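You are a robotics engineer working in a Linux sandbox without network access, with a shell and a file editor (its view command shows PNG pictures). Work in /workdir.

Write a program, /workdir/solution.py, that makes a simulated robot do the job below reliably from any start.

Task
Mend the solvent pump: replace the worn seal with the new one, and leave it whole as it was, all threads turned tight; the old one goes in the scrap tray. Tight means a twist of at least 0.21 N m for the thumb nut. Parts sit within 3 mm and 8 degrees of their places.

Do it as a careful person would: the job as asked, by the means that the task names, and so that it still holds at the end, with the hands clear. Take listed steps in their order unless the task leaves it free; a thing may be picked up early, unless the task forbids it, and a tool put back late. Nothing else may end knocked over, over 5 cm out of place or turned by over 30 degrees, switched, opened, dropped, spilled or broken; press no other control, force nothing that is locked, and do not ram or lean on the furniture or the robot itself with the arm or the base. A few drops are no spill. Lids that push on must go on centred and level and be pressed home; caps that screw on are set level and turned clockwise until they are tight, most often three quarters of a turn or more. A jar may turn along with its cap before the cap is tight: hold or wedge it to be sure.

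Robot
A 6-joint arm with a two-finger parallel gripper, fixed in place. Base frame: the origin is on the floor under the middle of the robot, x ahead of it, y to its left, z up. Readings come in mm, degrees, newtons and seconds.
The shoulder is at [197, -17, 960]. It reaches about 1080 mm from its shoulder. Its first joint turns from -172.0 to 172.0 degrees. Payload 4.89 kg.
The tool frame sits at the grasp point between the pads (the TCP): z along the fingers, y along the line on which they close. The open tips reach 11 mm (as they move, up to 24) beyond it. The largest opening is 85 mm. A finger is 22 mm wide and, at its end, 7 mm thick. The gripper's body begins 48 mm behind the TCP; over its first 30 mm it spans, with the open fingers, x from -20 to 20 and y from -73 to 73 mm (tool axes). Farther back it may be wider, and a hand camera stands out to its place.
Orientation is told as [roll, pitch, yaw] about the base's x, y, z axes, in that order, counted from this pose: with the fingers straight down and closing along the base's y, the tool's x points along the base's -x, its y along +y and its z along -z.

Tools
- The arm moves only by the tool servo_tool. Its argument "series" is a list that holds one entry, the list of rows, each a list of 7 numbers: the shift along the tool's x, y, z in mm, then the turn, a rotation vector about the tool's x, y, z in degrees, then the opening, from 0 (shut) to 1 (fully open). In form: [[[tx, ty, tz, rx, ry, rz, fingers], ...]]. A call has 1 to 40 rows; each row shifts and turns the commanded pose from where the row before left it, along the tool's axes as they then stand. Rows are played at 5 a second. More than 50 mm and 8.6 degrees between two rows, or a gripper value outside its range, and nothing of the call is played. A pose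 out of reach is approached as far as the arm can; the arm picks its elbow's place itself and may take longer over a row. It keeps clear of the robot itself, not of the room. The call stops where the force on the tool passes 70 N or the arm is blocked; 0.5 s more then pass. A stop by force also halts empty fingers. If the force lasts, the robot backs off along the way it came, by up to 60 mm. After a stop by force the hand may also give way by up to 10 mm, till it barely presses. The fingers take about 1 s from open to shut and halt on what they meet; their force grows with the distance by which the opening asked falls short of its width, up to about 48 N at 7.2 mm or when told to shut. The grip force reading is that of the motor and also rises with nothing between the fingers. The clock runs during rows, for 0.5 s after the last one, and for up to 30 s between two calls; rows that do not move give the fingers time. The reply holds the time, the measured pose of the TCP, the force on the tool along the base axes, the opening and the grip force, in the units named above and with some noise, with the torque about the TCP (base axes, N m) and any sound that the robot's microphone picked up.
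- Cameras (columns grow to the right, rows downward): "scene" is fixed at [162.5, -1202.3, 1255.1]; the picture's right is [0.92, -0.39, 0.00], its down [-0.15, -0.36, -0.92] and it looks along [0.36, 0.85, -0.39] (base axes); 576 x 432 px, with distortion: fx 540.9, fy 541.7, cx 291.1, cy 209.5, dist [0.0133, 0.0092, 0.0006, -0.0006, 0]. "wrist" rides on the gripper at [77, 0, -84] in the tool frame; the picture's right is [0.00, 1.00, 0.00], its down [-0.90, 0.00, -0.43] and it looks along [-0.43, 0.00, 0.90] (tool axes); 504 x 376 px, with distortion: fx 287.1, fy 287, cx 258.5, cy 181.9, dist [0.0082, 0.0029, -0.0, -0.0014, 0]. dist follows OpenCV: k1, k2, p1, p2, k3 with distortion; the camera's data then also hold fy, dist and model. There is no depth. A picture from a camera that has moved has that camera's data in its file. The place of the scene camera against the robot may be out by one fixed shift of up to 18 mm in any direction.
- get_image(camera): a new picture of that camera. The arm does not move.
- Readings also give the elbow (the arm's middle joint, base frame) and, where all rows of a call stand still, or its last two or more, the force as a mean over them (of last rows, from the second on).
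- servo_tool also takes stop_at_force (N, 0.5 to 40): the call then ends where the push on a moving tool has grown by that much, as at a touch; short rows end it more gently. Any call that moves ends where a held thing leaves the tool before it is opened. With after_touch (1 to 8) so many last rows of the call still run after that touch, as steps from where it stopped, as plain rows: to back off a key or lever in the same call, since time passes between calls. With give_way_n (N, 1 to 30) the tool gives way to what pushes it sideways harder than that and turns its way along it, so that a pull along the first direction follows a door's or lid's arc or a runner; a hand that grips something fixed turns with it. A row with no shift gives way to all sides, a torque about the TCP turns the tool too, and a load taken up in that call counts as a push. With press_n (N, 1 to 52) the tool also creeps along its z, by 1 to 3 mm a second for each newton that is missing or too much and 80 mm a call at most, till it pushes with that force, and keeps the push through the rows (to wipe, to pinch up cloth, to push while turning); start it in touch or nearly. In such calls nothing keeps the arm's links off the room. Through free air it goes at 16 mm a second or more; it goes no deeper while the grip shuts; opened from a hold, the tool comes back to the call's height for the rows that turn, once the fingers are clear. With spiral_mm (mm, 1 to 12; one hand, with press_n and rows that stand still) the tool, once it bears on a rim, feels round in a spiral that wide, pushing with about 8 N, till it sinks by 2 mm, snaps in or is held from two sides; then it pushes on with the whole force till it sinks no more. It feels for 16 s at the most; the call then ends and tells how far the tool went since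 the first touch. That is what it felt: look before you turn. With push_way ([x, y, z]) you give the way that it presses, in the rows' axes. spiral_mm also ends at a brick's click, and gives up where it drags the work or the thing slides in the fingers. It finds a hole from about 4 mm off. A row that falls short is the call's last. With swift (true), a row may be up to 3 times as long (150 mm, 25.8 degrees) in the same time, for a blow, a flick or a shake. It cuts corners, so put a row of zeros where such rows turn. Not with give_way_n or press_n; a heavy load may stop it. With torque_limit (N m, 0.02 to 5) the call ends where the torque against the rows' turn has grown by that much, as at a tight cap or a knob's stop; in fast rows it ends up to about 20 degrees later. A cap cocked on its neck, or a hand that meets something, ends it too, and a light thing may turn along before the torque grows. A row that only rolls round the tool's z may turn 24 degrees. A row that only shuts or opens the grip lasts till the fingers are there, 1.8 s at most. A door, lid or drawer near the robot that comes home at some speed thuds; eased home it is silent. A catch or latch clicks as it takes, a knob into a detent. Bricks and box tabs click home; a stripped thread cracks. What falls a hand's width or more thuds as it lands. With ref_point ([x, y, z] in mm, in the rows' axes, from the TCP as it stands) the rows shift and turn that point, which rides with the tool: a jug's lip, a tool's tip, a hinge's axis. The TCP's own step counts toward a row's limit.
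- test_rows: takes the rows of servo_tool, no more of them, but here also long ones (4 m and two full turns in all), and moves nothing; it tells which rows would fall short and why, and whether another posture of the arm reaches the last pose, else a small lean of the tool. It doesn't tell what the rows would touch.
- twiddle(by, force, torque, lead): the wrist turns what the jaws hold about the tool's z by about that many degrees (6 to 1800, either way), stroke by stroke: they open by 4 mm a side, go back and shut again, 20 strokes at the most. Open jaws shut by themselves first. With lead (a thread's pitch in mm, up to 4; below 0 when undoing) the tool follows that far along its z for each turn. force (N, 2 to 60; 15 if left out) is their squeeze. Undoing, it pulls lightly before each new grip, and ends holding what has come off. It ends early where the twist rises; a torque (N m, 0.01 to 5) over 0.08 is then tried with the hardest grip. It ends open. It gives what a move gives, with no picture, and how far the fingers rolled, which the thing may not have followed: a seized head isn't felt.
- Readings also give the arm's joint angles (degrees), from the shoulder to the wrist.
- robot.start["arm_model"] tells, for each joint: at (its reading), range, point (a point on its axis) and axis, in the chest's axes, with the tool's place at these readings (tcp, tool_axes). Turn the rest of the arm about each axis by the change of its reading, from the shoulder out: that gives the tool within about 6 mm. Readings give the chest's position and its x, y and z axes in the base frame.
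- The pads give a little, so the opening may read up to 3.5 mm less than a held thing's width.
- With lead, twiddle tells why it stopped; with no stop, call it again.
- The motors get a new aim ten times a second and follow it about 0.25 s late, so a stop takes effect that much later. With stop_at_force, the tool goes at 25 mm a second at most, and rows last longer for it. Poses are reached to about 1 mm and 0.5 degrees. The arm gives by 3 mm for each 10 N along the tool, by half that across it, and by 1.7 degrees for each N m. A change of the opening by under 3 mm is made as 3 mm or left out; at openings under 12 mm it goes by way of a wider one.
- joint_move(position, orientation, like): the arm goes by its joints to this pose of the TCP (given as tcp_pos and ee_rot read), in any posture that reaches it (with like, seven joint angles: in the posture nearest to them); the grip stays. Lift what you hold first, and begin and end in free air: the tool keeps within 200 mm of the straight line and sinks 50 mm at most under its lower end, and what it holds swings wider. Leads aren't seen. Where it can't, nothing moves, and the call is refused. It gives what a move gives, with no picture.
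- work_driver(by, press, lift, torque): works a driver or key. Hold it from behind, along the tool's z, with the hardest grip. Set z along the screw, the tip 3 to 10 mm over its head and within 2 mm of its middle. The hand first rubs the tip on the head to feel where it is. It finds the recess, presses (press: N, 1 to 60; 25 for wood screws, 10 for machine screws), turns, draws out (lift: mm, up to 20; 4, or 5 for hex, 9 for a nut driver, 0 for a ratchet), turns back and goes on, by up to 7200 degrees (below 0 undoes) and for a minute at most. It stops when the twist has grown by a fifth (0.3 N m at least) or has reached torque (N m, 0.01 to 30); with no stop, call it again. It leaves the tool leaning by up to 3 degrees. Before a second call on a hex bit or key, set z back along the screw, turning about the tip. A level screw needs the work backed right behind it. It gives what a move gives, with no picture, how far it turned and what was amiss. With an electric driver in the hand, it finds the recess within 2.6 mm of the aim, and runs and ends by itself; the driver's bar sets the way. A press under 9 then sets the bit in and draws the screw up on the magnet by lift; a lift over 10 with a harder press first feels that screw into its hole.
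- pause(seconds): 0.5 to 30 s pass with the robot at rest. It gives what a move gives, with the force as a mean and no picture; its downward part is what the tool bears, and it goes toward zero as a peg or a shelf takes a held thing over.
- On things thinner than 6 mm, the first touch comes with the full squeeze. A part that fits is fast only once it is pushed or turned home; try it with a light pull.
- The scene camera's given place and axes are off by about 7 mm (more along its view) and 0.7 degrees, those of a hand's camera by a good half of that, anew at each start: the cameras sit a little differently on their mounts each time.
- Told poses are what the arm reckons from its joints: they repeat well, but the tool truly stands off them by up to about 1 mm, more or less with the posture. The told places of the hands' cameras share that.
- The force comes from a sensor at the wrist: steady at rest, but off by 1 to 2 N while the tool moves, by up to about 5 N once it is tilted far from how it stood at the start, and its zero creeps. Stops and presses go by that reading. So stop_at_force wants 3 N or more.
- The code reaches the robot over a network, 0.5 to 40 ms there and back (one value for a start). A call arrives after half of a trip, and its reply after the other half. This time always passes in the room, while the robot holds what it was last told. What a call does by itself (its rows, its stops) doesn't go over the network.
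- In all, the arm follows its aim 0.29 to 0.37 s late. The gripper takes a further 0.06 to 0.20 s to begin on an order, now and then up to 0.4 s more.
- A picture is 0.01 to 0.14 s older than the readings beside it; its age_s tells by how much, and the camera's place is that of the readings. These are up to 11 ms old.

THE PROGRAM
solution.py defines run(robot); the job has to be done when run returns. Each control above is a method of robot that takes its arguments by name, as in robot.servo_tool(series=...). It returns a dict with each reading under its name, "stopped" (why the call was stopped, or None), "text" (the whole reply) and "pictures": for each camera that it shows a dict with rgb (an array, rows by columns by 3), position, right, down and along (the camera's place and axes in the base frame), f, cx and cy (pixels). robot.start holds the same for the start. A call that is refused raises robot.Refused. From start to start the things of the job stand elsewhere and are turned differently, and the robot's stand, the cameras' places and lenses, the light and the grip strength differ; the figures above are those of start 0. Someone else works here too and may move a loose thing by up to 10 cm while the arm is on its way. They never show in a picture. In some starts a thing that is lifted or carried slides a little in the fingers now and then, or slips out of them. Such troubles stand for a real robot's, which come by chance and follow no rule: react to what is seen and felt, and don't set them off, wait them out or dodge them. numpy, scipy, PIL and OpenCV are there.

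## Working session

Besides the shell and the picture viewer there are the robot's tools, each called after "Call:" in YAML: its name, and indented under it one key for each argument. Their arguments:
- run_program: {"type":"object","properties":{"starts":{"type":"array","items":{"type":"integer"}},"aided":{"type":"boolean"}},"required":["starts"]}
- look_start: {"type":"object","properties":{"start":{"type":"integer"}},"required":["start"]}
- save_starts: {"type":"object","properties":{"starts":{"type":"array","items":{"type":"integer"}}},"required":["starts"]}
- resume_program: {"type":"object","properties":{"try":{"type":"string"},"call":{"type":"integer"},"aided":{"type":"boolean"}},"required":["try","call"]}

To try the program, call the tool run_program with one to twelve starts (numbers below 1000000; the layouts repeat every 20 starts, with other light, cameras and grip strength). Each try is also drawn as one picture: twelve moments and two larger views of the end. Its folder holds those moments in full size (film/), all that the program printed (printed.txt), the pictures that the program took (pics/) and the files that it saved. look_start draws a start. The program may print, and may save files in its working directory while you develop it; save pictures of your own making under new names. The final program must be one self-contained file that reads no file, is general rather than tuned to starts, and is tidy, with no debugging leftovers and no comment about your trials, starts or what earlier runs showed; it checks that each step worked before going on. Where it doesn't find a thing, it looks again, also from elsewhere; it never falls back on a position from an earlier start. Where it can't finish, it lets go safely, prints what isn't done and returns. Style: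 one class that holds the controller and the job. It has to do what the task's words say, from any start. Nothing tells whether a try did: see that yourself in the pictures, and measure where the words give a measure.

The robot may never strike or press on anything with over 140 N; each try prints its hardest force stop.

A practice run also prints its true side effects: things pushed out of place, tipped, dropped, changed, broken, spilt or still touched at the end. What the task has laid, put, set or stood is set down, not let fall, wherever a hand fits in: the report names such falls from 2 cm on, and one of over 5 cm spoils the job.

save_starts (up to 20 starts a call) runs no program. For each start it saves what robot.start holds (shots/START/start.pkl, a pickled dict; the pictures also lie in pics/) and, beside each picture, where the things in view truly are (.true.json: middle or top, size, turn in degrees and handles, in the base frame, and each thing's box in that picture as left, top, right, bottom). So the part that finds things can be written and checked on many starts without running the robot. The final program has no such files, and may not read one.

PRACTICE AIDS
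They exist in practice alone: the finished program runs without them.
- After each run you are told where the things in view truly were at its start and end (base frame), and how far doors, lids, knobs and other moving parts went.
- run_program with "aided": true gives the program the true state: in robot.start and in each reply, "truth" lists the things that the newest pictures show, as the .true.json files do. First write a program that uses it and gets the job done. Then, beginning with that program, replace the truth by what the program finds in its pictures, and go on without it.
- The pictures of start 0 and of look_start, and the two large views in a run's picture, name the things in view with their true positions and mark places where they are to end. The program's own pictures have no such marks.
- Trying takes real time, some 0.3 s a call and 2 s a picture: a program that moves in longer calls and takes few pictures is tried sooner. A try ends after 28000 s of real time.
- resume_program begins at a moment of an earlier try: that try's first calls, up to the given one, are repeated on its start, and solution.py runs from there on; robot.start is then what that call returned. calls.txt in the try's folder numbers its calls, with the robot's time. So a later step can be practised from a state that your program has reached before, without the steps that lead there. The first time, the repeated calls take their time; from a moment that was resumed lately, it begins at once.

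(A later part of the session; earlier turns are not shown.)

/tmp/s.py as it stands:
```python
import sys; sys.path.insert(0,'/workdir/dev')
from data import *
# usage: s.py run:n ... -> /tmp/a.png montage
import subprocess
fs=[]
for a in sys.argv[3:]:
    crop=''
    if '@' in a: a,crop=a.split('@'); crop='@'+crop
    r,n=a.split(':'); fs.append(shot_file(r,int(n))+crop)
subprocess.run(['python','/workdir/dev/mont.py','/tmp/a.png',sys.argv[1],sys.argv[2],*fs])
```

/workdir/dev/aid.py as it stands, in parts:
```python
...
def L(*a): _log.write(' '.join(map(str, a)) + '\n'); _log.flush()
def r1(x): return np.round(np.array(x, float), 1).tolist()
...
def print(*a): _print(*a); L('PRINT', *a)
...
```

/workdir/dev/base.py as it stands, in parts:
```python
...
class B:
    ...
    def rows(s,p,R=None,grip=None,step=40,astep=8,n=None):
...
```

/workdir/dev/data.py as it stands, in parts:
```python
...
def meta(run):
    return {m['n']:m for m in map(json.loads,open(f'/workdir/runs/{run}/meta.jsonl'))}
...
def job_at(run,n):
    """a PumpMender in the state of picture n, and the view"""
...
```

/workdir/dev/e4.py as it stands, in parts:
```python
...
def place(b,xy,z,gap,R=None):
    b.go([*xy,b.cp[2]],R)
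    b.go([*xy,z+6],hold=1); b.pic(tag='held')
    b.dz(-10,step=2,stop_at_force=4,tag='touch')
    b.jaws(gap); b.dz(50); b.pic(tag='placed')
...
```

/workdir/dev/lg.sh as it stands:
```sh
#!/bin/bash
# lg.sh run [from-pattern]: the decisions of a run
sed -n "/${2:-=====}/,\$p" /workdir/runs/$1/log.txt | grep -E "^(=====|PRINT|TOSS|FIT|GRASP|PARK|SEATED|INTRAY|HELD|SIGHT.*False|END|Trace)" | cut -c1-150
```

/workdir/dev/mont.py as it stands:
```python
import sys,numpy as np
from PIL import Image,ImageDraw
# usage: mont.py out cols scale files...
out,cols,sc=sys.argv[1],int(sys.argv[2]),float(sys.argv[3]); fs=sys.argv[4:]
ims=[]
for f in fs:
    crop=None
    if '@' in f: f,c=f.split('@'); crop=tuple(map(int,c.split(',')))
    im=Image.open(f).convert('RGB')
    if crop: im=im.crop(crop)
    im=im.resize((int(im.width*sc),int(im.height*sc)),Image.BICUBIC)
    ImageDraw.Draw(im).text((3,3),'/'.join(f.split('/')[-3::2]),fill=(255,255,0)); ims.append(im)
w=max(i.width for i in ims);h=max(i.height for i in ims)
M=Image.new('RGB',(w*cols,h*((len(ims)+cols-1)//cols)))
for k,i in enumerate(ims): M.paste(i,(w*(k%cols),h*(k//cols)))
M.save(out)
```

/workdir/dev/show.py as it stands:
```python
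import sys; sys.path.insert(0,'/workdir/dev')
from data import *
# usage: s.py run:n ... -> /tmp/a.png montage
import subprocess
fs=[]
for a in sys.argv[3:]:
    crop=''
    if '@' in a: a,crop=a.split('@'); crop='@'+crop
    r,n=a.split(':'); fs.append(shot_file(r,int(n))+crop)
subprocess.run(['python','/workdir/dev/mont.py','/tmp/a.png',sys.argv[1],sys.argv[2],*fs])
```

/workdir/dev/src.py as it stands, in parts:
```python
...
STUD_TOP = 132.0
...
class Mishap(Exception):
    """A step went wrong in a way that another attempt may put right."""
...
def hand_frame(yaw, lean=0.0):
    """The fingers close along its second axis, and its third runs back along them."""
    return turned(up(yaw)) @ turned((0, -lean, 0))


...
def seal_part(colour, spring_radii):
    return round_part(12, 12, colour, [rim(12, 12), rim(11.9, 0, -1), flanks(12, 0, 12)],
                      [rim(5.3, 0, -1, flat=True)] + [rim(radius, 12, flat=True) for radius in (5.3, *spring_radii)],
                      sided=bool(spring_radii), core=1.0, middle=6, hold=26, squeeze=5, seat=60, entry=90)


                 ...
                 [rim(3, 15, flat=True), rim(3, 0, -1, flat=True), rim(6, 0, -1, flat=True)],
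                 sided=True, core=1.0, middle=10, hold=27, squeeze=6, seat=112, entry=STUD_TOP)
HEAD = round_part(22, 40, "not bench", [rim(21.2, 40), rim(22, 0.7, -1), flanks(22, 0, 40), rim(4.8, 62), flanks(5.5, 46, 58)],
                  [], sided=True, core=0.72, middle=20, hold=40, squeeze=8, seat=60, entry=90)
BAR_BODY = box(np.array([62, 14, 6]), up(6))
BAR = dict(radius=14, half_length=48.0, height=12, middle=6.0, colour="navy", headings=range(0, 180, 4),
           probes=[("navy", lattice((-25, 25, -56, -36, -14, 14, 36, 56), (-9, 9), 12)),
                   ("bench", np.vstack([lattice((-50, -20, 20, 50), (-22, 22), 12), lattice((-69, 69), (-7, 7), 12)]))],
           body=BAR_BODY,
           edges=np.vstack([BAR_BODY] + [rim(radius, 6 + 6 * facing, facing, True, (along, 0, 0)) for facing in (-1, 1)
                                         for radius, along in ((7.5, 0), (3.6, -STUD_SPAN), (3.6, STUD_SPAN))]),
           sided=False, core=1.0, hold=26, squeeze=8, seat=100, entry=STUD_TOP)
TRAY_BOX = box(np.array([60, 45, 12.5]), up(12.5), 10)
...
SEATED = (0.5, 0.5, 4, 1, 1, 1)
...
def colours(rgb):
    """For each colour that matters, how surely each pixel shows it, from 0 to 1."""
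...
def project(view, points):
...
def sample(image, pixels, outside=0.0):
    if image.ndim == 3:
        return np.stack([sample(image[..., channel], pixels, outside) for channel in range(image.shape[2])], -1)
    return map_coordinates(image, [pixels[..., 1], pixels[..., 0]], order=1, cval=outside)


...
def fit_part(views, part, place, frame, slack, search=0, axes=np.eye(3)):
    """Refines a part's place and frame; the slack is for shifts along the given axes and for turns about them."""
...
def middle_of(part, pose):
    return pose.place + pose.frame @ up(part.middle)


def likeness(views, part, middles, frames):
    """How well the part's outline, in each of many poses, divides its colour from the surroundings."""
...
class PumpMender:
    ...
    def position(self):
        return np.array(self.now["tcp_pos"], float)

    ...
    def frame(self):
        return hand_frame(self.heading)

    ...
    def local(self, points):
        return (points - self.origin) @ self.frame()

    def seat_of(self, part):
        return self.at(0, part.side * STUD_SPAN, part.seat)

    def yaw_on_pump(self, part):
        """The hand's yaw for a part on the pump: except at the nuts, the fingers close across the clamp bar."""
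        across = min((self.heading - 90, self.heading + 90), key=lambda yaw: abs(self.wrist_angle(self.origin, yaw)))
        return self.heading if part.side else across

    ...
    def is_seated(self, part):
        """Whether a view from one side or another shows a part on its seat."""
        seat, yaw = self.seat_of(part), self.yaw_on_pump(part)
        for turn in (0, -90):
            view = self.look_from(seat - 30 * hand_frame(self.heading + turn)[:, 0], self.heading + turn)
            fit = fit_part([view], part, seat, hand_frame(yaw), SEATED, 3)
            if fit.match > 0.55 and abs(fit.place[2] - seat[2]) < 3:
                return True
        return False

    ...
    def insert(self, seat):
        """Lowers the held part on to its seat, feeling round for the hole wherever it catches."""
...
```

```bash
cd /workdir && python dev/show.py 3 2.4 017_start104:212@130,80,380,270 017_start104:214@130,80,380,270 017_start104:228@130,80,380,270 017_start104:230@130,80,380,270 017_start104:244@130,80,380,270 017_start104:206@130,130,380,320; cat /tmp/t16.py; python /tmp/t16.py 017
```

```text
import os; os.environ['OMP_NUM_THREADS']='1'; os.environ['OPENBLAS_NUM_THREADS']='1'
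import sys; sys.path.insert(0,'/workdir/dev')
from data import *; from src import *
from collections import defaultdict
st=defaultdict(list)
for d in sorted(glob.glob(f'/workdir/runs/{sys.argv[1]}_start*')):
    run=os.path.basename(d); Ms=meta(run)
    for n,M in Ms.items():
        if not M['step'].startswith(('put_on','tighten')) or M['held'] or M['cam']!='wrist': continue
        if np.linalg.norm(np.subtract(M['tcp'],M['origin'])[:2])>90: continue
        m,v,_=job_at(run,n)
        name=M['step'].split(' ',1)[1]
        for p in m.parts:
            seat=m.seat_of(p)
            there=any(t['name'] in p.name and np.linalg.norm(np.array(t['centre'])[:2]-seat[:2])<3 and t['centre'][2]>790 for t in M['truth'])
            if there and p.name!=name: continue
            if not there and 'seal' in p.name and 'seal' not in name: continue
            if not there and 'seal' in p.name: continue
            f=fit_part([v],p,seat,hand_frame(m.yaw_on_pump(p)),SEATED,3)
            st[p.name[-8:],there].append((f.match,f.place[2]-seat[2]))
np.set_printoptions(suppress=True,linewidth=200,precision=2)
for k,a in sorted(st.items()):
    a=np.array(a); print(k,len(a),'match',np.percentile(a[:,0],[0,10,50,90,100]),'dz',np.percentile(a[:,1],[0,50,100]))
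('humb nut', False) 108 match [0.12 0.18 0.24 0.31 0.42] dz [-4.08 -1.64  3.97]
('humb nut', True) 24 match [0.83 0.84 0.89 0.92 0.97] dz [-0.59 -0.01  0.74]
('lamp bar', False) 28 match [0.17 0.18 0.23 0.3  0.31] dz [-4.28 -2.1   2.66]
('lamp bar', True) 12 match [0.71 0.72 0.82 0.85 0.86] dz [-0.68 -0.22  0.42]
('new seal', True) 16 match [0.45 0.5  0.66 0.82 0.84] dz [-0.72  0.42  1.69]
('ump head', False) 16 match [0.13 0.18 0.28 0.3  0.32] dz [-4.85 -3.67  3.73]
('ump head', True) 12 match [0.7  0.73 0.79 0.8  0.83] dz [-1.34 -0.59  1.2 ]
```

View /tmp/a.png

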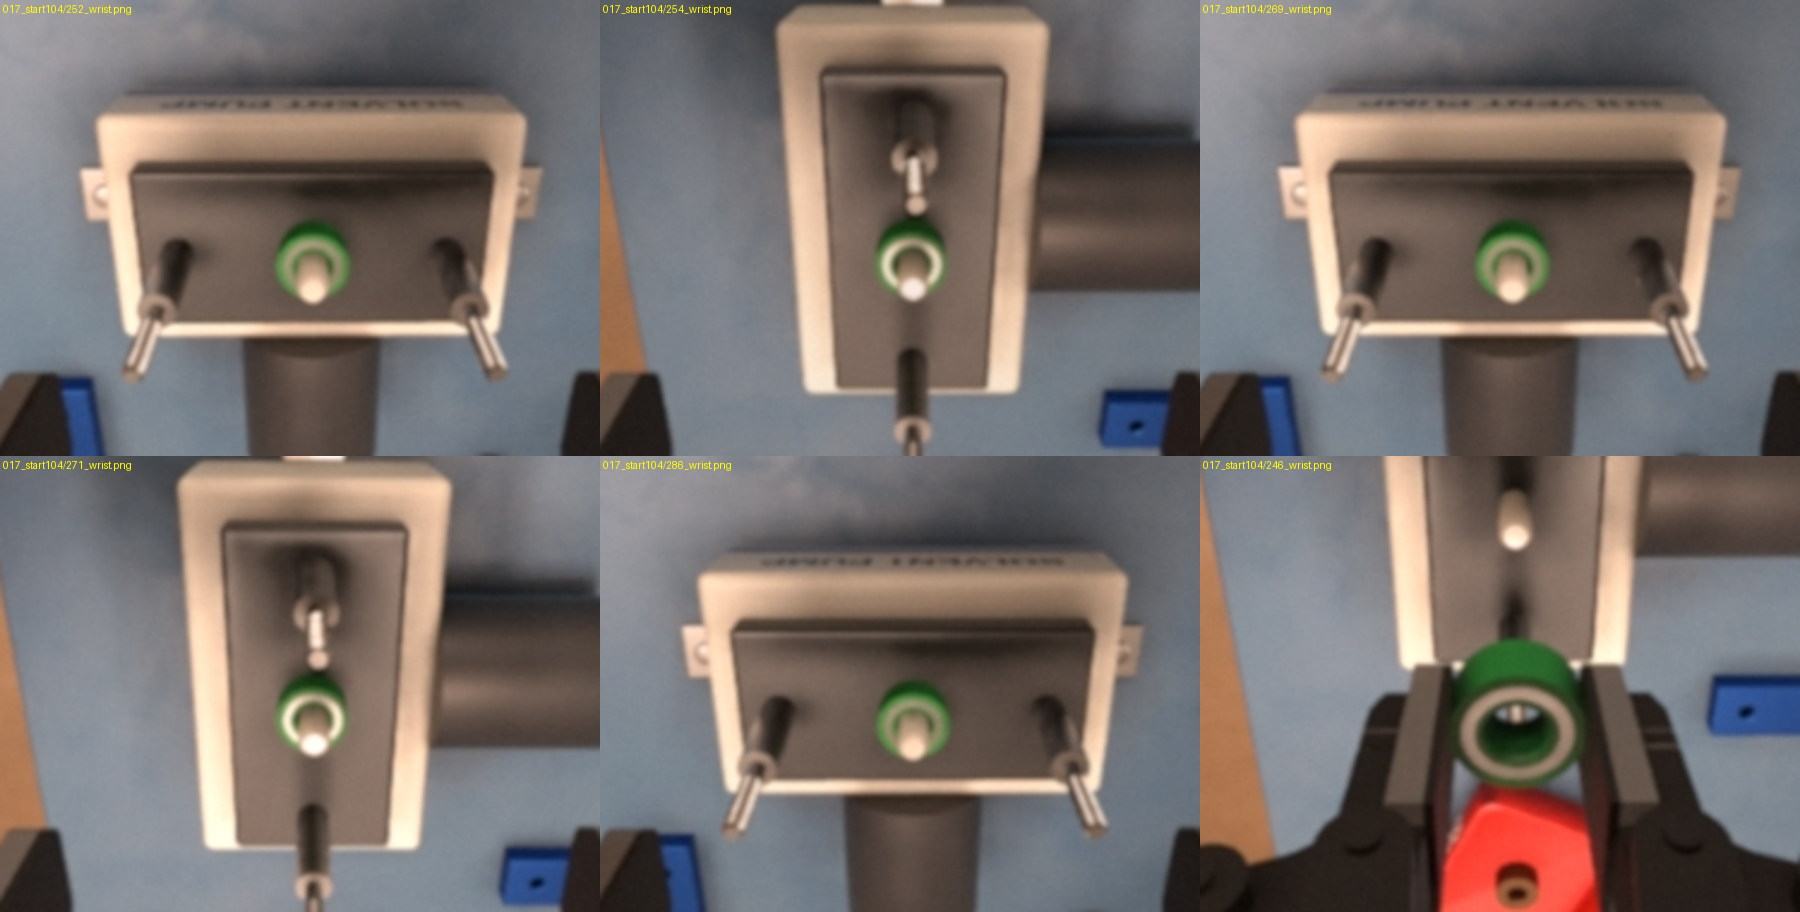

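```bash
cd /workdir && cat > /tmp/t17.py <<'E'
import os; os.environ['OMP_NUM_THREADS']='1'; os.environ['OPENBLAS_NUM_THREADS']='1'
import sys; sys.path.insert(0,'/workdir/dev')
from data import *; from src import *
from collections import defaultdict
from multiprocessing import Pool
def one(d):
    out=[]
    run=os.path.basename(d); Ms=meta(run)
    for n,M in Ms.items():
        if M['cam']!='wrist' or M['step'].startswith(('measure','survey')): continue
        if np.linalg.norm(np.subtract(M['tcp'],M['origin'])[:2])>90 or M['tcp'][2]-M['origin'][2]>230: continue
        m,v,_=job_at(run,n)
        def at(p): return any(t['name'] in p.name and np.linalg.norm(np.array(t['centre'])[:2]-m.seat_of(p)[:2])<3 and 790<t['centre'][2]<863 for t in M['truth'])
        for p in m.parts:
            seat=m.seat_of(p); there=at(p)
            above={'seal':[m.head],'head':[m.bar],' bar':m.nuts,' nut':[]}[p.name[-4:]]
            if any(at(a) for a in above): continue
            if 'seal' in p.name and not there and (at(m.new_seal) or at(m.worn_seal)): continue
            if M['held'] and (there or 'seal' not in p.name): continue
            F=hand_frame(m.yaw_on_pump(p))
            f=fit_part([v],p,seat,F,SEATED,3)
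            q=SimpleNamespace(**{**vars(p),'edges':p.body}); g=fit_part([v],q,seat,F,SEATED,3)
            lk=likeness([v],p,middle_of(p,f)[None],f.frame[None])[0]
            pr=sample(v.colours[p.colour],project(v,f.place+p.probes[0][1]@f.frame.T)).mean()
            out.append(((p.name[-8:],there),(f.match,g.match,lk,pr,f.place[2]-seat[2],g.place[2]-seat[2])))
    return out
ds=[d for a in sys.argv[1:] for d in sorted(glob.glob(f'/workdir/runs/{a}_start*'))]
st=defaultdict(list)
with Pool(2) as P:
    for k,r in sum(P.map(one,ds),[]): st[k].append(r)
np.set_printoptions(suppress=True,linewidth=200,precision=2)
for k,a in sorted(st.items()):
    a=np.array(a); print(k,len(a),*[f'{n} {np.percentile(a[:,i],[0,50,100])}' for i,n in enumerate(['all','body','like','probe','dz','dzb'])])
E
python /tmp/t17.py 013 016 017
```

```text
('humb nut', False) 251 all [0.   0.24 0.89] body [0.   0.14 0.96] like [0.1  0.11 1.02] probe [0.   0.01 1.  ] dz [-4.15 -1.39  6.3 ] dzb [-5.35 -0.66  5.78]
('humb nut', True) 81 all [0.12 0.86 0.97] body [0.11 0.94 1.  ] like [0.22 0.9  1.06] probe [0.39 1.   1.  ] dz [-1.63  0.1   3.12] dzb [-0.62  0.06  3.26]
('lamp bar', False) 78 all [0.16 0.23 0.37] body [0.02 0.08 0.25] like [0.1 0.1 0.1] probe [0.   0.   0.01] dz [-4.28 -1.93  2.66] dzb [-4.23 -0.72  2.73]
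('lamp bar', True) 32 all [0.42 0.78 0.86] body [0.58 0.93 0.99] like [0.39 0.71 0.97] probe [0.6 1.  1. ] dz [-1.89 -0.54  0.42] dzb [-1.64 -0.4   0.48]
('new seal', False) 42 all [0.15 0.19 0.24] body [0.04 0.12 0.19] like [0.1 0.1 0.1] probe [0. 0. 0.] dz [-3.71  0.47  4.46] dzb [-2.44 -1.12  1.27]
('new seal', True) 36 all [0.45 0.7  0.87] body [0.25 0.74 0.98] like [0.49 0.82 0.96] probe [0.4  0.85 1.  ] dz [-1.08  0.48  1.69] dzb [-3.6  0.5  1.8]
('orn seal', False) 42 all [0.16 0.24 0.33] body [0.04 0.12 0.19] like [0.1  0.13 0.3 ] probe [0.   0.07 0.33] dz [-4.12 -1.92  0.68] dzb [-2.44 -1.12  1.27]
('ump head', False) 52 all [0.1  0.22 0.32] body [0.1  0.22 0.32] like [0.1  0.1  0.26] probe [0.26 1.   1.  ] dz [-4.85 -2.33  4.88] dzb [-4.85 -2.33  4.88]
('ump head', True) 26 all [0.7  0.8  0.88] body [0.7  0.8  0.88] like [0.1  0.11 0.45] probe [0.57 1.   1.  ] dz [-1.62 -0.46  1.2 ] dzb [-1.62 -0.46  1.2 ]
```

```bash
cd /workdir && dev/lg.sh 017_start104 "take_off left" | grep -v HELD | sed -n '1,8p;28,60p'; dev/lg.sh 017_start108 "put_on right" | grep -E "PARK|GRASP|HELD"; sed -n '/tighten right/,$p' runs/017_start108/log.txt | cut -c1-150 | awk '{print $1,$(NF-4),$(NF-3),$(NF-2),$(NF-1),$NF}' | grep Tz | awk '{printf "%s ",$3} END{print ""}'
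```

```text
===== take_off left thumb nut
PARK left thumb nut [130.0, -100.0, 0.0] 90 0
PRINT Setback: the left thumb nut slipped out of the fingers.
SEATED left thumb nut False
FIT left thumb nut reach 220 ('R', [79.1, -61.6, 15.0], 'tilt', 180, 'match', 0.68) true tilt 180 err 1.1
FIT left thumb nut reach 40 ('R', [79.3, -61.4, 15.0], 'tilt', 180, 'match', 0.71) true tilt 180 err 1.0
GRASP left thumb nut off [-10.0, -0.0, 20.8] yaw -87 lean -45 w 27.4 cost 160.5 room 3.0
PARK left thumb nut [150.0, 90.0, 0.0] 270 35
===== put_on clamp bar
GRASP clamp bar off [0.0, 0.0, 20.0] yaw 0 lean 0 w 28.0 cost 0.0 room 28.7
SEATED clamp bar True
===== put_on right thumb nut
GRASP right thumb nut off [-0.0, 0.0, 17.0] yaw -120 lean 0 w 27.6 cost 3.3 room 4.7
SEATED right thumb nut True
===== put_on left thumb nut
SEATED left thumb nut False
FIT left thumb nut reach 220 ('f', [159.2, 102.6, 15.6], 'tilt', 91, 'match', 0.8) true tilt 90 err 2.4
FIT left thumb nut reach 40 ('f', [159.6, 102.4, 14.7], 'tilt', 90, 'match', 0.93) true tilt 90 err 1.7
GRASP left thumb nut off [0.0, 0.0, 17.0] yaw -90 lean 0 w 27.4 cost 90.2 room 10.9
PARK left thumb nut [60.0, 160.0, 0.0] 300 35
SEATED left thumb nut False
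FIT left thumb nut reach 220 ('R', [53.2, 170.5, 0.0], 'tilt', 0, 'match', 0.93) true tilt 0 err 1.6
FIT left thumb nut reach 40 ('R', [53.7, 170.3, 0.0], 'tilt', 0, 'match', 0.95) true tilt 0 err 1.2
GRASP left thumb nut off [0.0, -0.0, 17.0] yaw -95 lean 0 w 27.4 cost 0.2 room 14.6
SEATED left thumb nut True
===== tighten right thumb nut
===== tighten left thumb nut
===== withdraw 
PRINT The pump is mended.
END t 937.2
GRASP right thumb nut off [0.0, 0.0, 17.0] yaw -26 lean 0 w 27.4 cost 0.1 room 12.7
GRASP right thumb nut off [-10.0, -0.0, 20.3] yaw -128 lean -45 w 27.4 cost 158.7 room 14.6
PARK right thumb nut [120.0, 90.0, 0.0] 630 35
GRASP right thumb nut off [0.0, 0.0, 17.0] yaw -90 lean 0 w 27.4 cost 90.0 room 26.4
PARK right thumb nut [140.0, 100.0, 0.0] 630 35
GRASP right thumb nut off [0.0, 0.0, 17.0] yaw -45 lean 0 w 27.4 cost 0.0 room 30.0
HELD right thumb nut tool [0.5, 0.2, 26.9] expected [0.0, -0.3, -27.5]
GRASP left thumb nut off [0.0, -0.0, 17.0] yaw -42 lean 0 w 27.4 cost 0.4 room 14.1
HELD left thumb nut tool [0.6, 0.4, 26.6] expected [-0.3, 0.2, -27.4]
-0.04 -0.02 -0.01 -0.03 0.13 0.09 0.21 0.24 0.2 0.4 0.36 0.49 -0.01 -0.04 -0.01 0.01 -0.01 -0.03 0.37 0.4 0.32 0.37 0.0 awk: cmd. line:1: (FILENAME=- FNR=26) fatal: attempt to access field -2
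```

```bash
cd /workdir && python - <<'E'
s=open('dev/src.py').read()
def rep(a,b,n=1):
    global s
    assert s.count(a)==n,(a,s.count(a))
    s=s.replace(a,b)
rep('''            if fit.match > 0.55 and abs(fit.place[2] - seat[2]) < 3:''','''            if fit.match > (0.36 if part.seat < BAR["seat"] and part is not self.head else 0.55) and abs(fit.place[2] - seat[2]) < 3:''')
s=s.replace('''(0.36 if part.seat < BAR["seat"] and part is not self.head else 0.55)''','part.seated_match')
rep('''sided=bool(spring_radii), core=1.0, middle=6, hold=26, squeeze=5, seat=60, entry=90)''','''sided=bool(spring_radii), core=1.0, middle=6, hold=26, squeeze=5, seat=60, entry=90, seated_match=0.36)''')
rep('''seat=112, entry=STUD_TOP)''','''seat=112, entry=STUD_TOP, seated_match=0.55)''')
rep('''squeeze=8, seat=60, entry=90)''','''squeeze=8, seat=60, entry=90, seated_match=0.5)''')
rep('''seat=100, entry=STUD_TOP)''','''seat=100, entry=STUD_TOP, seated_match=0.5)''')
open('dev/src.py','w').write(s)
E
ls runs/009_start0/pics runs/009_start0 | head -40; python dev/show.py 2 1.8 017_start100:$(grep "PIC" runs/017_start100/log.txt | sed -n 7p | sed 's/#\([0-9]*\) PIC.*/\1/') 017_start100:$(grep "PIC" runs/017_start100/log.txt | sed -n 8p | sed 's/#\([0-9]*\) PIC.*/\1/'); ls runs/003_start0/pics runs/002_start1/pics | head -30
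```

```text
runs/009_start0:
calls.txt
film
film.png
pics
printed.txt
printed_end
solution.py
truth.json

runs/009_start0/pics:
000_scene.json
000_scene.png
000_wrist.json
000_wrist.png
002_wrist.json
002_wrist.png
004_wrist.json
004_wrist.png
007_wrist.json
007_wrist.png
009_wrist.json
009_wrist.png
011_wrist.json
011_wrist.png
015_wrist.json
015_wrist.png
018_wrist.json
018_wrist.png
runs/002_start1/pics:
000_scene.json
000_scene.png
000_wrist.json
000_wrist.png

runs/003_start0/pics:
000_scene.json
000_scene.png
000_wrist.json
000_wrist.png
002_wrist.json
002_wrist.png
004_wrist.json
004_wrist.png
006_wrist.json
006_wrist.png
009_wrist.json
009_wrist.png
011_wrist.json
011_wrist.png
014_wrist.json
014_wrist.png
017_wrist.json
017_wrist.png
020_wrist.json
020_wrist.png
022_wrist.json
022_wrist.png
025_wrist.json
```

View /tmp/a.png

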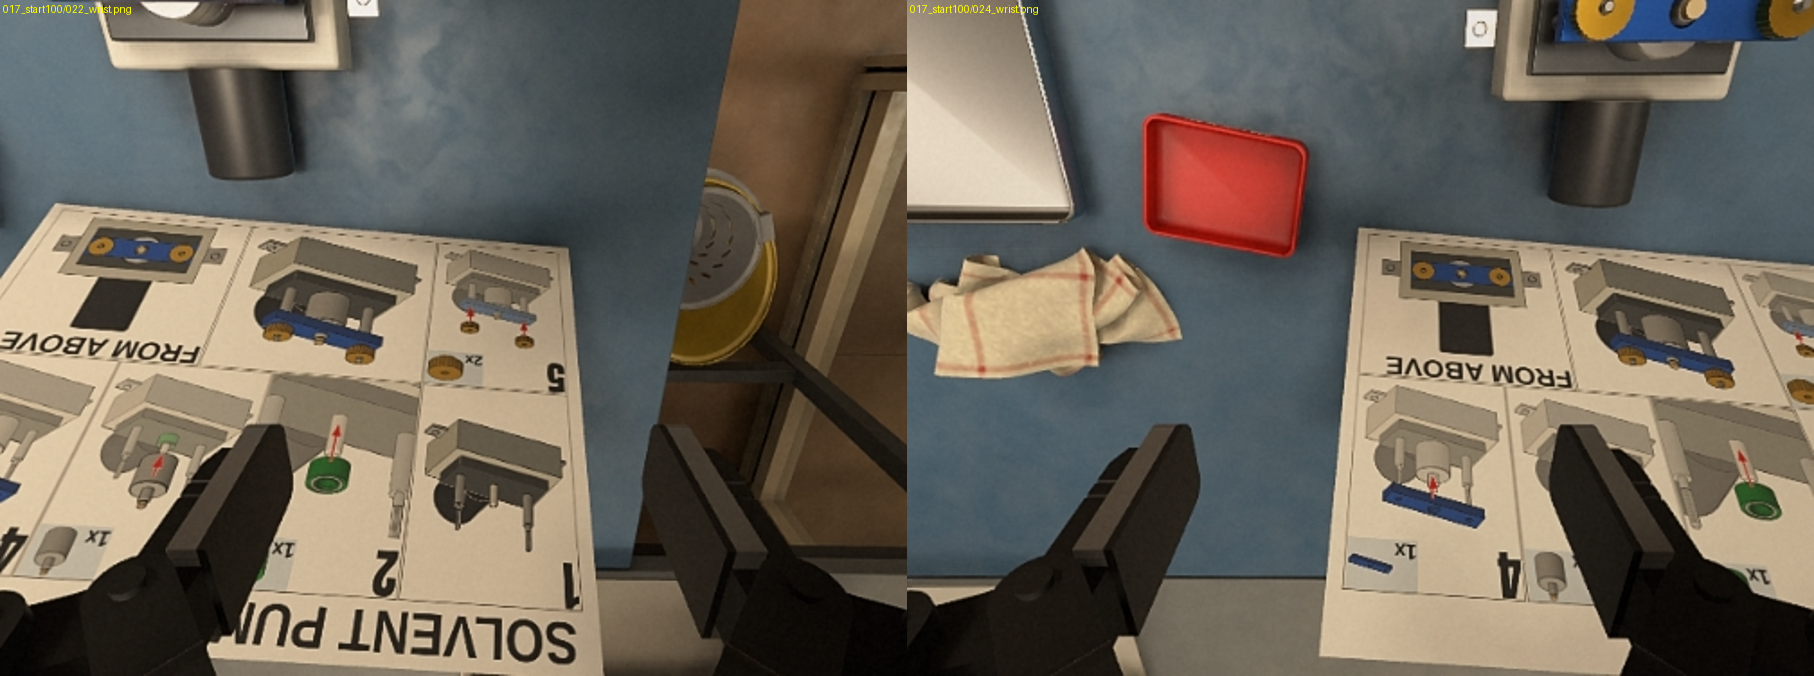

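```bash
cd /workdir && cat dev/src.py dev/aid.py > solution.py
```

```text
(no output)
```

Call:
run_program:
  starts: [112,113,114,115,116,117,118,119,120,122,123,124]
  aided: true

```text
start 112: the program ran to its end; ended at 662 s after 299 calls; force stops 0; side effects: none; picture: runs/018_start112/film.png
truly, at the start (base frame, mm): new seal middle [602.0, -286.0, 746.0], turned -74.0 degrees; pump head middle [565.0, -450.0, 831.0], turned -90.0 degrees; clamp bar middle [565.0, -450.0, 846.0], turned -90.0 degrees; thumb nut middle [565.0, -403.0, 860.0], turned -90.0 degrees; thumb nut middle [565.0, -497.0, 860.0], turned -90.0 degrees; scrap top [623.0, -594.0, 744.0], turned -121.0 degrees
truly, at the end (base frame, mm): pump head middle [565.0, -450.0, 831.0], turned -87.0 degrees; clamp bar middle [565.0, -450.0, 846.0], turned -91.0 degrees; thumb nut middle [565.0, -403.0, 860.0], turned 44.0 degrees; thumb nut middle [565.0, -497.0, 860.0], turned 43.0 degrees; worn seal middle [622.0, -594.0, 750.0], turned 0.0 degrees; scrap top [623.0, -594.0, 744.0], turned -121.0 degrees; scrap tray middle [623.0, -594.0, 752.0], turned -121.0 degrees; pump leaflet middle [924.0, -508.0, 873.0], turned -103.0 degrees
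Setback: the clamp bar slipped out of the fingers.
Setback: the left thumb nut is no longer where it was.
The pump is mended.

start 113: the program ran to its end; ended at 602 s after 270 calls; force stops 0; side effects: none; picture: runs/018_start113/film.png
truly, at the start (base frame, mm): new seal middle [780.0, -221.0, 746.0], turned 68.0 degrees; pump head middle [615.0, -350.0, 831.0], turned -90.0 degrees; clamp bar middle [615.0, -350.0, 846.0], turned -90.0 degrees; thumb nut middle [615.0, -303.0, 860.0], turned -90.0 degrees; thumb nut middle [615.0, -397.0, 860.0], turned -90.0 degrees; scrap top [649.0, -544.0, 744.0], turned -130.0 degrees
truly, at the end (base frame, mm): pump head middle [615.0, -350.0, 831.0], turned -90.0 degrees; clamp bar middle [615.0, -350.0, 846.0], turned -90.0 degrees; thumb nut middle [615.0, -303.0, 860.0], turned 77.0 degrees; thumb nut middle [615.0, -397.0, 860.0], turned 42.0 degrees; worn seal middle [648.0, -543.0, 750.0], turned 0.0 degrees; scrap top [649.0, -544.0, 744.0], turned -130.0 degrees; scrap tray middle [649.0, -544.0, 752.0], turned -130.0 degrees; pump leaflet middle [958.0, -433.0, 873.0], turned -75.0 degrees
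The pump is mended.

start 114: the program ran to its end; ended at 662 s after 305 calls; force stops 0; side effects: none; picture: runs/018_start114/film.png
truly, at the start (base frame, mm): new seal middle [686.0, -196.0, 746.0], turned 172.0 degrees; pump head middle [565.0, -300.0, 831.0], turned -90.0 degrees; clamp bar middle [565.0, -300.0, 846.0], turned -90.0 degrees; thumb nut middle [565.0, -253.0, 860.0], turned -90.0 degrees; thumb nut middle [565.0, -347.0, 860.0], turned -90.0 degrees
truly, at the end (base frame, mm): pump head middle [565.0, -300.0, 831.0], turned -90.0 degrees; clamp bar middle [565.0, -300.0, 846.0], turned -90.0 degrees; thumb nut middle [565.0, -253.0, 860.0], turned 45.0 degrees; thumb nut middle [565.0, -347.0, 860.0], turned 40.0 degrees; worn seal middle [641.0, -495.0, 750.0], turned 0.0 degrees; scrap top [642.0, -495.0, 744.0], turned -113.0 degrees; scrap tray middle [642.0, -495.0, 752.0], turned -113.0 degrees; pump leaflet middle [910.0, -320.0, 873.0], turned -104.0 degrees
The pump is mended.

start 115: the program ran to its end; ended at 620 s after 276 calls; force stops 0; side effects: none; picture: runs/018_start115/film.png
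truly, at the start (base frame, mm): new seal middle [619.0, -129.0, 746.0], turned -29.0 degrees; pump head middle [465.0, -250.0, 831.0], turned -90.0 degrees; clamp bar middle [465.0, -250.0, 846.0], turned -90.0 degrees; thumb nut middle [465.0, -203.0, 860.0], turned -90.0 degrees; thumb nut middle [465.0, -297.0, 860.0], turned -90.0 degrees; scrap top [550.0, -403.0, 744.0], turned -94.0 degrees; scrap tray middle [550.0, -403.0, 752.0], turned -94.0 degrees; pump leaflet middle [778.0, -265.0, 873.0], turned -95.0 degrees
truly, at the end (base frame, mm): pump head middle [465.0, -250.0, 831.0], turned -90.0 degrees; clamp bar middle [465.0, -250.0, 846.0], turned -90.0 degrees; thumb nut middle [465.0, -203.0, 860.0], turned 45.0 degrees; thumb nut middle [465.0, -297.0, 860.0], turned 40.0 degrees; worn seal middle [549.0, -404.0, 750.0], turned 0.0 degrees; scrap top [550.0, -403.0, 744.0], turned -94.0 degrees; scrap tray middle [550.0, -403.0, 752.0], turned -94.0 degrees; pump leaflet middle [778.0, -265.0, 873.0], turned -95.0 degrees
Setback: the fingers met something on their way to the clamp bar.
The pump is mended.

start 116: the program ran to its end; ended at 624 s after 295 calls; force stops 0; side effects: none; picture: runs/018_start116/film.png
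truly, at the start (base frame, mm): new seal middle [642.0, -127.0, 746.0], turned 100.0 degrees; pump head middle [615.0, -300.0, 831.0], turned -90.0 degrees; clamp bar middle [615.0, -300.0, 846.0], turned -90.0 degrees; thumb nut middle [615.0, -253.0, 860.0], turned -90.0 degrees; thumb nut middle [615.0, -347.0, 860.0], turned -90.0 degrees; scrap top [763.0, -550.0, 744.0], turned -123.0 degrees
truly, at the end (base frame, mm): pump head middle [615.0, -300.0, 831.0], turned -90.0 degrees; clamp bar middle [615.0, -301.0, 846.0], turned -90.0 degrees; thumb nut middle [615.0, -253.0, 860.0], turned 42.0 degrees; thumb nut middle [615.0, -347.0, 860.0], turned 55.0 degrees; worn seal middle [763.0, -549.0, 750.0], turned -38.0 degrees; scrap top [763.0, -550.0, 744.0], turned -123.0 degrees
The pump is mended.

start 117: the program ran to its end; ended at 658 s after 298 calls; force stops 0; side effects: none; picture: runs/018_start117/film.png
truly, at the start (base frame, mm): new seal middle [546.0, -257.0, 746.0], turned 13.0 degrees; pump head middle [465.0, -400.0, 831.0], turned -90.0 degrees; clamp bar middle [465.0, -400.0, 846.0], turned -90.0 degrees; thumb nut middle [465.0, -353.0, 860.0], turned -90.0 degrees; thumb nut middle [465.0, -447.0, 860.0], turned -90.0 degrees; scrap top [600.0, -609.0, 744.0], turned -93.0 degrees
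truly, at the end (base frame, mm): pump head middle [465.0, -400.0, 831.0], turned -90.0 degrees; clamp bar middle [465.0, -399.0, 846.0], turned -90.0 degrees; thumb nut middle [465.0, -353.0, 860.0], turned 47.0 degrees; thumb nut middle [465.0, -447.0, 860.0], turned 14.0 degrees; worn seal middle [598.0, -610.0, 750.0], turned 0.0 degrees; scrap top [600.0, -609.0, 744.0], turned -93.0 degrees; pump leaflet middle [803.0, -414.0, 873.0], turned -96.0 degrees; scrap tray middle [600.0, -609.0, 752.0], turned -93.0 degrees
The pump is mended.

start 118: the program ran to its end; ended at 607 s after 272 calls; force stops 0; side effects: none; picture: runs/018_start118/film.png
truly, at the start (base frame, mm): new seal middle [572.0, -97.0, 746.0], turned 118.0 degrees; pump head middle [615.0, -400.0, 831.0], turned -90.0 degrees; clamp bar middle [615.0, -400.0, 846.0], turned -90.0 degrees; thumb nut middle [615.0, -353.0, 860.0], turned -90.0 degrees; thumb nut middle [615.0, -447.0, 860.0], turned -90.0 degrees; scrap top [614.0, -600.0, 744.0], turned -79.0 degrees
truly, at the end (base frame, mm): pump head middle [615.0, -400.0, 831.0], turned -90.0 degrees; clamp bar middle [615.0, -400.0, 846.0], turned -90.0 degrees; thumb nut middle [615.0, -447.0, 860.0], turned 39.0 degrees; thumb nut middle [615.0, -353.0, 860.0], turned 45.0 degrees; worn seal middle [613.0, -600.0, 750.0], turned 0.0 degrees; scrap top [614.0, -600.0, 744.0], turned -79.0 degrees; pump leaflet middle [925.0, -369.0, 873.0], turned -93.0 degrees; scrap tray middle [614.0, -600.0, 752.0], turned -79.0 degrees
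The pump is mended.

start 119: the program ran to its end; ended at 820 s after 383 calls; force stops 0; side effects: none; picture: runs/018_start119/film.png
truly, at the start (base frame, mm): new seal middle [762.0, -43.0, 746.0], turned 63.0 degrees; pump head middle [515.0, -350.0, 831.0], turned -90.0 degrees; clamp bar middle [515.0, -350.0, 846.0], turned -90.0 degrees; thumb nut middle [515.0, -303.0, 860.0], turned -90.0 degrees; thumb nut middle [515.0, -397.0, 860.0], turned -90.0 degrees; scrap top [581.0, -535.0, 744.0], turned -86.0 degrees
truly, at the end (base frame, mm): pump head middle [515.0, -350.0, 831.0], turned -90.0 degrees; clamp bar middle [515.0, -351.0, 846.0], turned -90.0 degrees; thumb nut middle [515.0, -303.0, 860.0], turned 46.0 degrees; thumb nut middle [515.0, -397.0, 860.0], turned -97.0 degrees; worn seal middle [581.0, -534.0, 750.0], turned -1.0 degrees; scrap top [581.0, -535.0, 744.0], turned -86.0 degrees; scrap tray middle [581.0, -535.0, 752.0], turned -86.0 degrees; pump leaflet middle [879.0, -394.0, 873.0], turned -77.0 degrees
Setback: the clamp bar slipped out of the fingers.
Setback: the right thumb nut slipped out of the fingers.
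The pump is mended.

start 120: the program ran to its end; ended at 611 s after 269 calls; force stops 0; side effects: none; picture: runs/018_start120/film.png
truly, at the start (base frame, mm): new seal middle [492.0, -202.0, 746.0], turned -154.0 degrees; pump head middle [515.0, -400.0, 831.0], turned -90.0 degrees; clamp bar middle [515.0, -400.0, 846.0], turned -90.0 degrees; thumb nut middle [515.0, -353.0, 860.0], turned -90.0 degrees; thumb nut middle [515.0, -447.0, 860.0], turned -90.0 degrees; scrap top [623.0, -678.0, 744.0], turned -101.0 degrees
truly, at the end (base frame, mm): pump head middle [515.0, -400.0, 831.0], turned -90.0 degrees; clamp bar middle [515.0, -400.0, 846.0], turned -90.0 degrees; thumb nut middle [515.0, -353.0, 860.0], turned 41.0 degrees; thumb nut middle [515.0, -447.0, 860.0], turned 35.0 degrees; worn seal middle [623.0, -678.0, 750.0], turned -50.0 degrees; scrap top [623.0, -678.0, 744.0], turned -101.0 degrees; pump leaflet middle [771.0, -374.0, 873.0], turned -95.0 degrees
The pump is mended.

start 122: the program ran to its end; ended at 679 s after 304 calls; force stops 0; side effects: none; picture: runs/018_start122/film.png
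truly, at the start (base frame, mm): new seal middle [448.0, -232.0, 746.0], turned -41.0 degrees; pump head middle [515.0, -450.0, 831.0], turned -90.0 degrees; clamp bar middle [515.0, -450.0, 846.0], turned -90.0 degrees; thumb nut middle [515.0, -403.0, 860.0], turned -90.0 degrees; thumb nut middle [515.0, -497.0, 860.0], turned -90.0 degrees; scrap top [738.0, -694.0, 744.0], turned -79.0 degrees
truly, at the end (base frame, mm): pump head middle [515.0, -450.0, 831.0], turned -79.0 degrees; clamp bar middle [516.0, -449.0, 846.0], turned -90.0 degrees; thumb nut middle [515.0, -403.0, 860.0], turned -4.0 degrees; thumb nut middle [515.0, -497.0, 860.0], turned 14.0 degrees; worn seal middle [734.0, -693.0, 750.0], turned -46.0 degrees; scrap top [738.0, -694.0, 744.0], turned -79.0 degrees; pump leaflet middle [759.0, -356.0, 873.0], turned -77.0 degrees
Setback: the pump head is no longer where it was.
The pump is mended.

start 123: the program ran to its end; ended at 615 s after 271 calls; force stops 0; side effects: none; picture: runs/018_start123/film.png
truly, at the start (base frame, mm): new seal middle [204.0, 779.0, 746.0], turned 86.0 degrees; pump head middle [187.0, 682.0, 831.0], turned -45.0 degrees; clamp bar middle [187.0, 682.0, 846.0], turned -45.0 degrees; thumb nut middle [154.0, 716.0, 860.0], turned -45.0 degrees; thumb nut middle [221.0, 649.0, 860.0], turned -45.0 degrees; scrap top [374.0, 507.0, 744.0], turned -67.0 degrees; steel tray middle [562.0, 336.0, 752.0], turned -45.0 degrees; muslin middle [673.0, 507.0, 766.0], its own corners [[651.0, 459.0, 741.0], [753.0, 429.0, 741.0], [659.0, 580.0, 772.0], [604.0, 617.0, 741.0]], 17% lying open; scrap tray middle [374.0, 507.0, 752.0], turned -67.0 degrees
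truly, at the end (base frame, mm): pump head middle [187.0, 683.0, 831.0], turned -45.0 degrees; clamp bar middle [187.0, 682.0, 846.0], turned -45.0 degrees; thumb nut middle [154.0, 716.0, 860.0], turned 105.0 degrees; thumb nut middle [221.0, 649.0, 860.0], turned 88.0 degrees; worn seal middle [373.0, 508.0, 750.0], turned -135.0 degrees; scrap top [374.0, 507.0, 744.0], turned -67.0 degrees; pump leaflet middle [472.0, 902.0, 873.0], turned -64.0 degrees
The pump is mended.

start 124: the program ran to its end; ended at 633 s after 292 calls; force stops 0; side effects: none; picture: runs/018_start124/film.png
truly, at the start (base frame, mm): new seal middle [688.0, -152.0, 746.0], turned 163.0 degrees; pump head middle [615.0, -250.0, 831.0], turned -90.0 degrees; clamp bar middle [615.0, -250.0, 846.0], turned -90.0 degrees; thumb nut middle [615.0, -203.0, 860.0], turned -90.0 degrees; thumb nut middle [615.0, -297.0, 860.0], turned -90.0 degrees; scrap top [617.0, -484.0, 744.0], turned -115.0 degrees
truly, at the end (base frame, mm): pump head middle [615.0, -250.0, 831.0], turned -90.0 degrees; clamp bar middle [615.0, -249.0, 846.0], turned -90.0 degrees; thumb nut middle [615.0, -203.0, 860.0], turned 16.0 degrees; thumb nut middle [615.0, -297.0, 860.0], turned 40.0 degrees; worn seal middle [617.0, -484.0, 750.0], turned 0.0 degrees; scrap top [617.0, -484.0, 744.0], turned -115.0 degrees; scrap tray middle [617.0, -484.0, 752.0], turned -115.0 degrees
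The pump is mended.
```

```bash
cd /workdir; for s in 112 119 122; do echo "--- $s"; dev/lg.sh 018_start$s | grep -vE "^(HELD)" | grep -B2 -A9 "PRINT Setback" | grep -v "^--"; done; sed -n '/put_on clamp/,/put_on right/p' runs/018_start115/log.txt | cut -c1-220 | head -24; grep -c press_n runs/01[78]*/log.txt | tr '\n' ' ' | sed 's/runs.01._start//g; s/.log.txt//g'
```

```text
--- 112
PARK left thumb nut [180.0, 30.0, 0.0] 0 0
===== take_off clamp bar
PRINT Setback: the clamp bar slipped out of the fingers.
SEATED clamp bar True
PARK clamp bar [160.0, 170.0, 0.0] 0 0
===== take_off pump head
PARK pump head [40.0, 250.0, 0.0] -90 0
===== scrap worn seal
INTRAY True
===== put_on new seal
GRASP new seal off [0.0, 0.0, 20.0] yaw 0 lean 0 w 24.0 cost 0.0 room 30.0
SEATED new seal True
GRASP left thumb nut off [0.0, -0.0, 17.0] yaw -115 lean 0 w 27.4 cost 0.1 room 15.0
SIGHT left thumb nut reach 10 False  -114.6 err None
PRINT Setback: the left thumb nut is no longer where it was.
GRASP left thumb nut off [-0.0, -0.0, 17.0] yaw -125 lean 0 w 27.4 cost 0.3 room 14.1
SEATED left thumb nut True
===== tighten right thumb nut
===== tighten left thumb nut
===== withdraw 
PRINT The pump is mended.
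END t 661.8
--- 119
===== put_on clamp bar
GRASP clamp bar off [0.0, 0.0, 20.0] yaw -1 lean 0 w 28.0 cost 0.0 room 27.8
PRINT Setback: the clamp bar slipped out of the fingers.
SEATED clamp bar False
FIT clamp bar reach 220 ('f', [42.1, 133.9, 2.3], 'tilt', 4, 'match', 0.96) true tilt 8 err 1.0
FIT clamp bar reach 40 ('f', [42.8, 133.3, 1.6], 'tilt', 8, 'match', 0.96) true tilt 8 err 1.1
GRASP clamp bar off [0.0, 0.0, 20.0] yaw -158 lean 0 w 28.0 cost 7.9 room 7.3
PARK clamp bar [40.0, 160.0, 0.0] 0 0
SEATED clamp bar False
FIT clamp bar reach 220 ('R', [39.8, 158.7, 0.0], 'tilt', 0, 'match', 0.96) true tilt 0 err 0.6
FIT clamp bar reach 40 ('R', [40.1, 159.1, -0.1], 'tilt', 0, 'match', 0.98) true tilt 0 err 0.8
GRASP clamp bar off [0.0, 0.0, 20.0] yaw 179 lean 0 w 28.0 cost 0.0 room 26.9
===== put_on right thumb nut
GRASP right thumb nut off [0.0, 0.0, 17.0] yaw -23 lean 0 w 27.4 cost 0.1 room 12.8
PRINT Setback: the right thumb nut slipped out of the fingers.
SEATED right thumb nut False
FIT right thumb nut reach 220 ('R', [118.8, 90.0, 0.0], 'tilt', 0, 'match', 0.98) true tilt 0 err 1.3
FIT right thumb nut reach 40 ('R', [118.9, 90.1, -0.0], 'tilt', 0, 'match', 0.94) true tilt 0 err 1.3
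GRASP right thumb nut off [0.0, 0.0, 17.0] yaw 115 lean 0 w 27.4 cost 0.0 room 23.5
SEATED right thumb nut True
===== put_on left thumb nut
GRASP left thumb nut off [-0.0, -0.0, 17.0] yaw -119 lean 0 w 27.4 cost 0.4 room 15.3
SEATED left thumb nut True
===== tighten right thumb nut
--- 122
GRASP pump head off [0.0, 0.0, 20.0] yaw -90 lean 0 w 44.1 cost 0.4 room 21.0
SIGHT pump head reach 10 False  -90.2 err None
PRINT Setback: the pump head is no longer where it was.
SIGHT pump head reach 130 False  -90.2 err None
GRASP pump head off [-0.0, 0.0, 20.0] yaw -100 lean 0 w 44.0 cost 0.5 room 15.9
SEATED pump head True
===== put_on clamp bar
GRASP clamp bar off [0.0, 0.0, 20.0] yaw -90 lean 0 w 28.0 cost 0.0 room 8.3
SEATED clamp bar True
===== put_on right thumb nut
GRASP right thumb nut off [-0.0, 0.0, 17.0] yaw 3 lean 0 w 27.4 cost 0.4 room 19.1
SEATED right thumb nut True
===== put_on clamp bar
#162 servo 9  t 364.7 [595.7, -20.8, 935.0] [0.0, 0.1, -0.4] j6 -16.3 F [0.1, 0.2, 0.6] Tz 0.0 gap 85.2 0.1 
#163 PIC new_seal[465, -250, 806]y-120t0 pump_head[464, -250, 831]y-90t0 clamp_bar[596, -22, 746]y0t0 thumb_nut[476, -60, 747]y41t0 thumb_nut[536, -112, 747]y47t0 scrap_tray[550, -403, 752]y-94t0
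SIGHT clamp bar reach 130 True [595.7, -22.3, 740.1] -0.6 err [-0.3, -0.3]
GRASP clamp bar off [0.0, 0.0, 20.0] yaw -1 lean 0 w 28.0 cost 0.0 room 46.8
#164 servo 2  t 366.9 [595.2, -22.2, 935.1] [0.0, 0.1, -0.4] j6 -16.5 F [0.1, 0.5, 0.4] Tz 0.01 gap 41.6 0.1 
#165 servo 5  t 368.6 [595.4, -23.1, 812.6] [0.1, 0.1, -0.4] j6 -16.6 F [0.3, 0.5, 0.4] Tz 0.02 gap 41.6 0.1 
#166 PIC new_seal[465, -250, 806]y-120t0 pump_head[464, -250, 831]y-90t0 clamp_bar[549, -5, 746]y0t0 thumb_nut[476, -60, 747]y41t0 thumb_nut[536, -112, 747]y47t0 scrap_tray[550, -403, 752]y-94t0
SIGHT clamp bar reach 10 True [584.2, -18.2, 740.1] -0.2 err [35.2, -13.2]
#167 servo 2  t 370.0 [583.7, -18.1, 789.9] [0.0, 0.1, -0.4] j6 -16.4 F [0.4, 0.2, 0.3] Tz 0.01 gap 41.6 0.1 
#168 servo 6 {'stop_at_force': 6} t 371.6 [583.6, -18.1, 773.8] [0.2, 0.1, -0.4] j6 -16.5 F [0.7, -0.1, 1.4] Tz 0.0 gap 42.0 0.1 stopped in row 6: the force on the tool changed by as much as was asked; the commanded pose
PRINT Setback: the fingers met something on their way to the clamp bar.
#169 servo 6  t 373.5 [583.1, -18.1, 935.8] [0.0, 0.1, -0.4] j6 -16.4 F [0.2, 0.2, -0.2] Tz 0.0 gap 42.0 0.1 
#170 servo 2  t 375.4 [584.5, -17.7, 935.6] [0.1, 0.1, -0.4] j6 -16.4 F [0.1, 0.5, 0.0] Tz 0.0 gap 85.2 0.1 
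#171 PIC new_seal[465, -250, 806]y-120t0 pump_head[464, -250, 831]y-90t0 clamp_bar[520, 5, 746]y0t0 thumb_nut[476, -60, 747]y41t0 thumb_nut[536, -112, 747]y47t0 scrap_tray[550, -403, 752]y-94t0
SIGHT clamp bar reach 130 True [520.4, 5.1, 740.1] -0.0 err [0.4, 0.1]
GRASP clamp bar off [0.0, 0.0, 20.0] yaw 0 lean 0 w 28.0 cost 0.0 room 31.8
#172 servo 3  t 377.7 [520.6, 5.2, 934.9] [0.1, -0.1, 0.2] j6 -16.5 F [0.2, 0.1, 0.5] Tz 0.02 gap 42.0 0.1 
#173 servo 5  t 379.4 [520.2, 4.8, 813.0] [0.1, 0.0, 0.2] j6 -16.6 F [0.1, 0.3, 0.6] Tz 0.01 gap 42.0 0.1 
#174 PIC new_seal[465, -250, 806]y-120t0 pump_head[464, -250, 831]y-90t0 clamp_bar[520, 5, 746]y0t0 thumb_nut[476, -60, 747]y41t0 thumb_nut[536, -112, 747]y47t0 scrap_tray[550, -403, 752]y-94t0
SIGHT clamp bar reach 10 True [520.1, 4.9, 740.1] 0.0 err [0.1, -0.1]
#175 servo 2  t 380.7 [519.5, 5.3, 790.8] [0.1, -0.1, 0.2] j6 -16.5 F [0.2, 0.5, 0.9] Tz 0.01 gap 42.0 0.0 
#176 servo 6 {'stop_at_force': 6} t 382.6 [519.7, 5.4, 766.3] [0.1, -0.1, 0.2] j6 -16.5 F [0.2, 0.1, 0.5] Tz 0.0 gap 42.0 0.1 
#177 servo 1  t 384.8 [519.6, 5.5, 766.3] [0.1, -0.1, 0.2] j6 -16.5 F [0.02, 0.14, 0.87] Tz 0.01 gap 28.0 39.4 
100:0 101:0 102:1 103:0 104:1 105:3 106:2 107:1 108:0 109:4 110:2 111:1 112:3 113:0 114:1 115:0 116:1 117:0 118:1 119:3 120:0 122:3 123:0 124:1 
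```

```bash
cd /workdir && cat > dev/lab3.py <<'E'

class Lab(Dev):
    """Practice only: lets parts go at random moments of ordinary carries, so that the recovery gets exercised."""
    rng = None; count = 0
    def servo(self, rows, **options):
        if self.rng is None:
            self.rng = np.random.default_rng(int(self.robot.start['pictures']['wrist']['rgb'].astype(int).sum()))
        moving = len(rows) > 3 and np.linalg.norm(rows[0][:3]) > 8
        if self.held and moving and not options and not self.lean and self.count < 6 and self.rng.random() < min(0.25, 0.018 * len(rows)):
            self.count += 1
            k = self.rng.integers(0, len(rows) - 2); held, self.held = self.held, None
            super().servo(rows[:k] + [r[:6] + [(held.gap + 8) / 85] for r in rows[k:k + 3]])
            self.opening = held.gap + 8
            part = held.part
            part.on_pump, part.tumbled, part.place = False, True, self.above(self.position(), 0)
            L('TOSS', part.name, r1(self.local(self.position())))
            raise Mishap('let go for practice')
        return super().servo(rows, **options)
Dev = Lab
E
cat dev/src.py dev/aid.py dev/lab3.py > solution.py
```

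```text
(no output)
```

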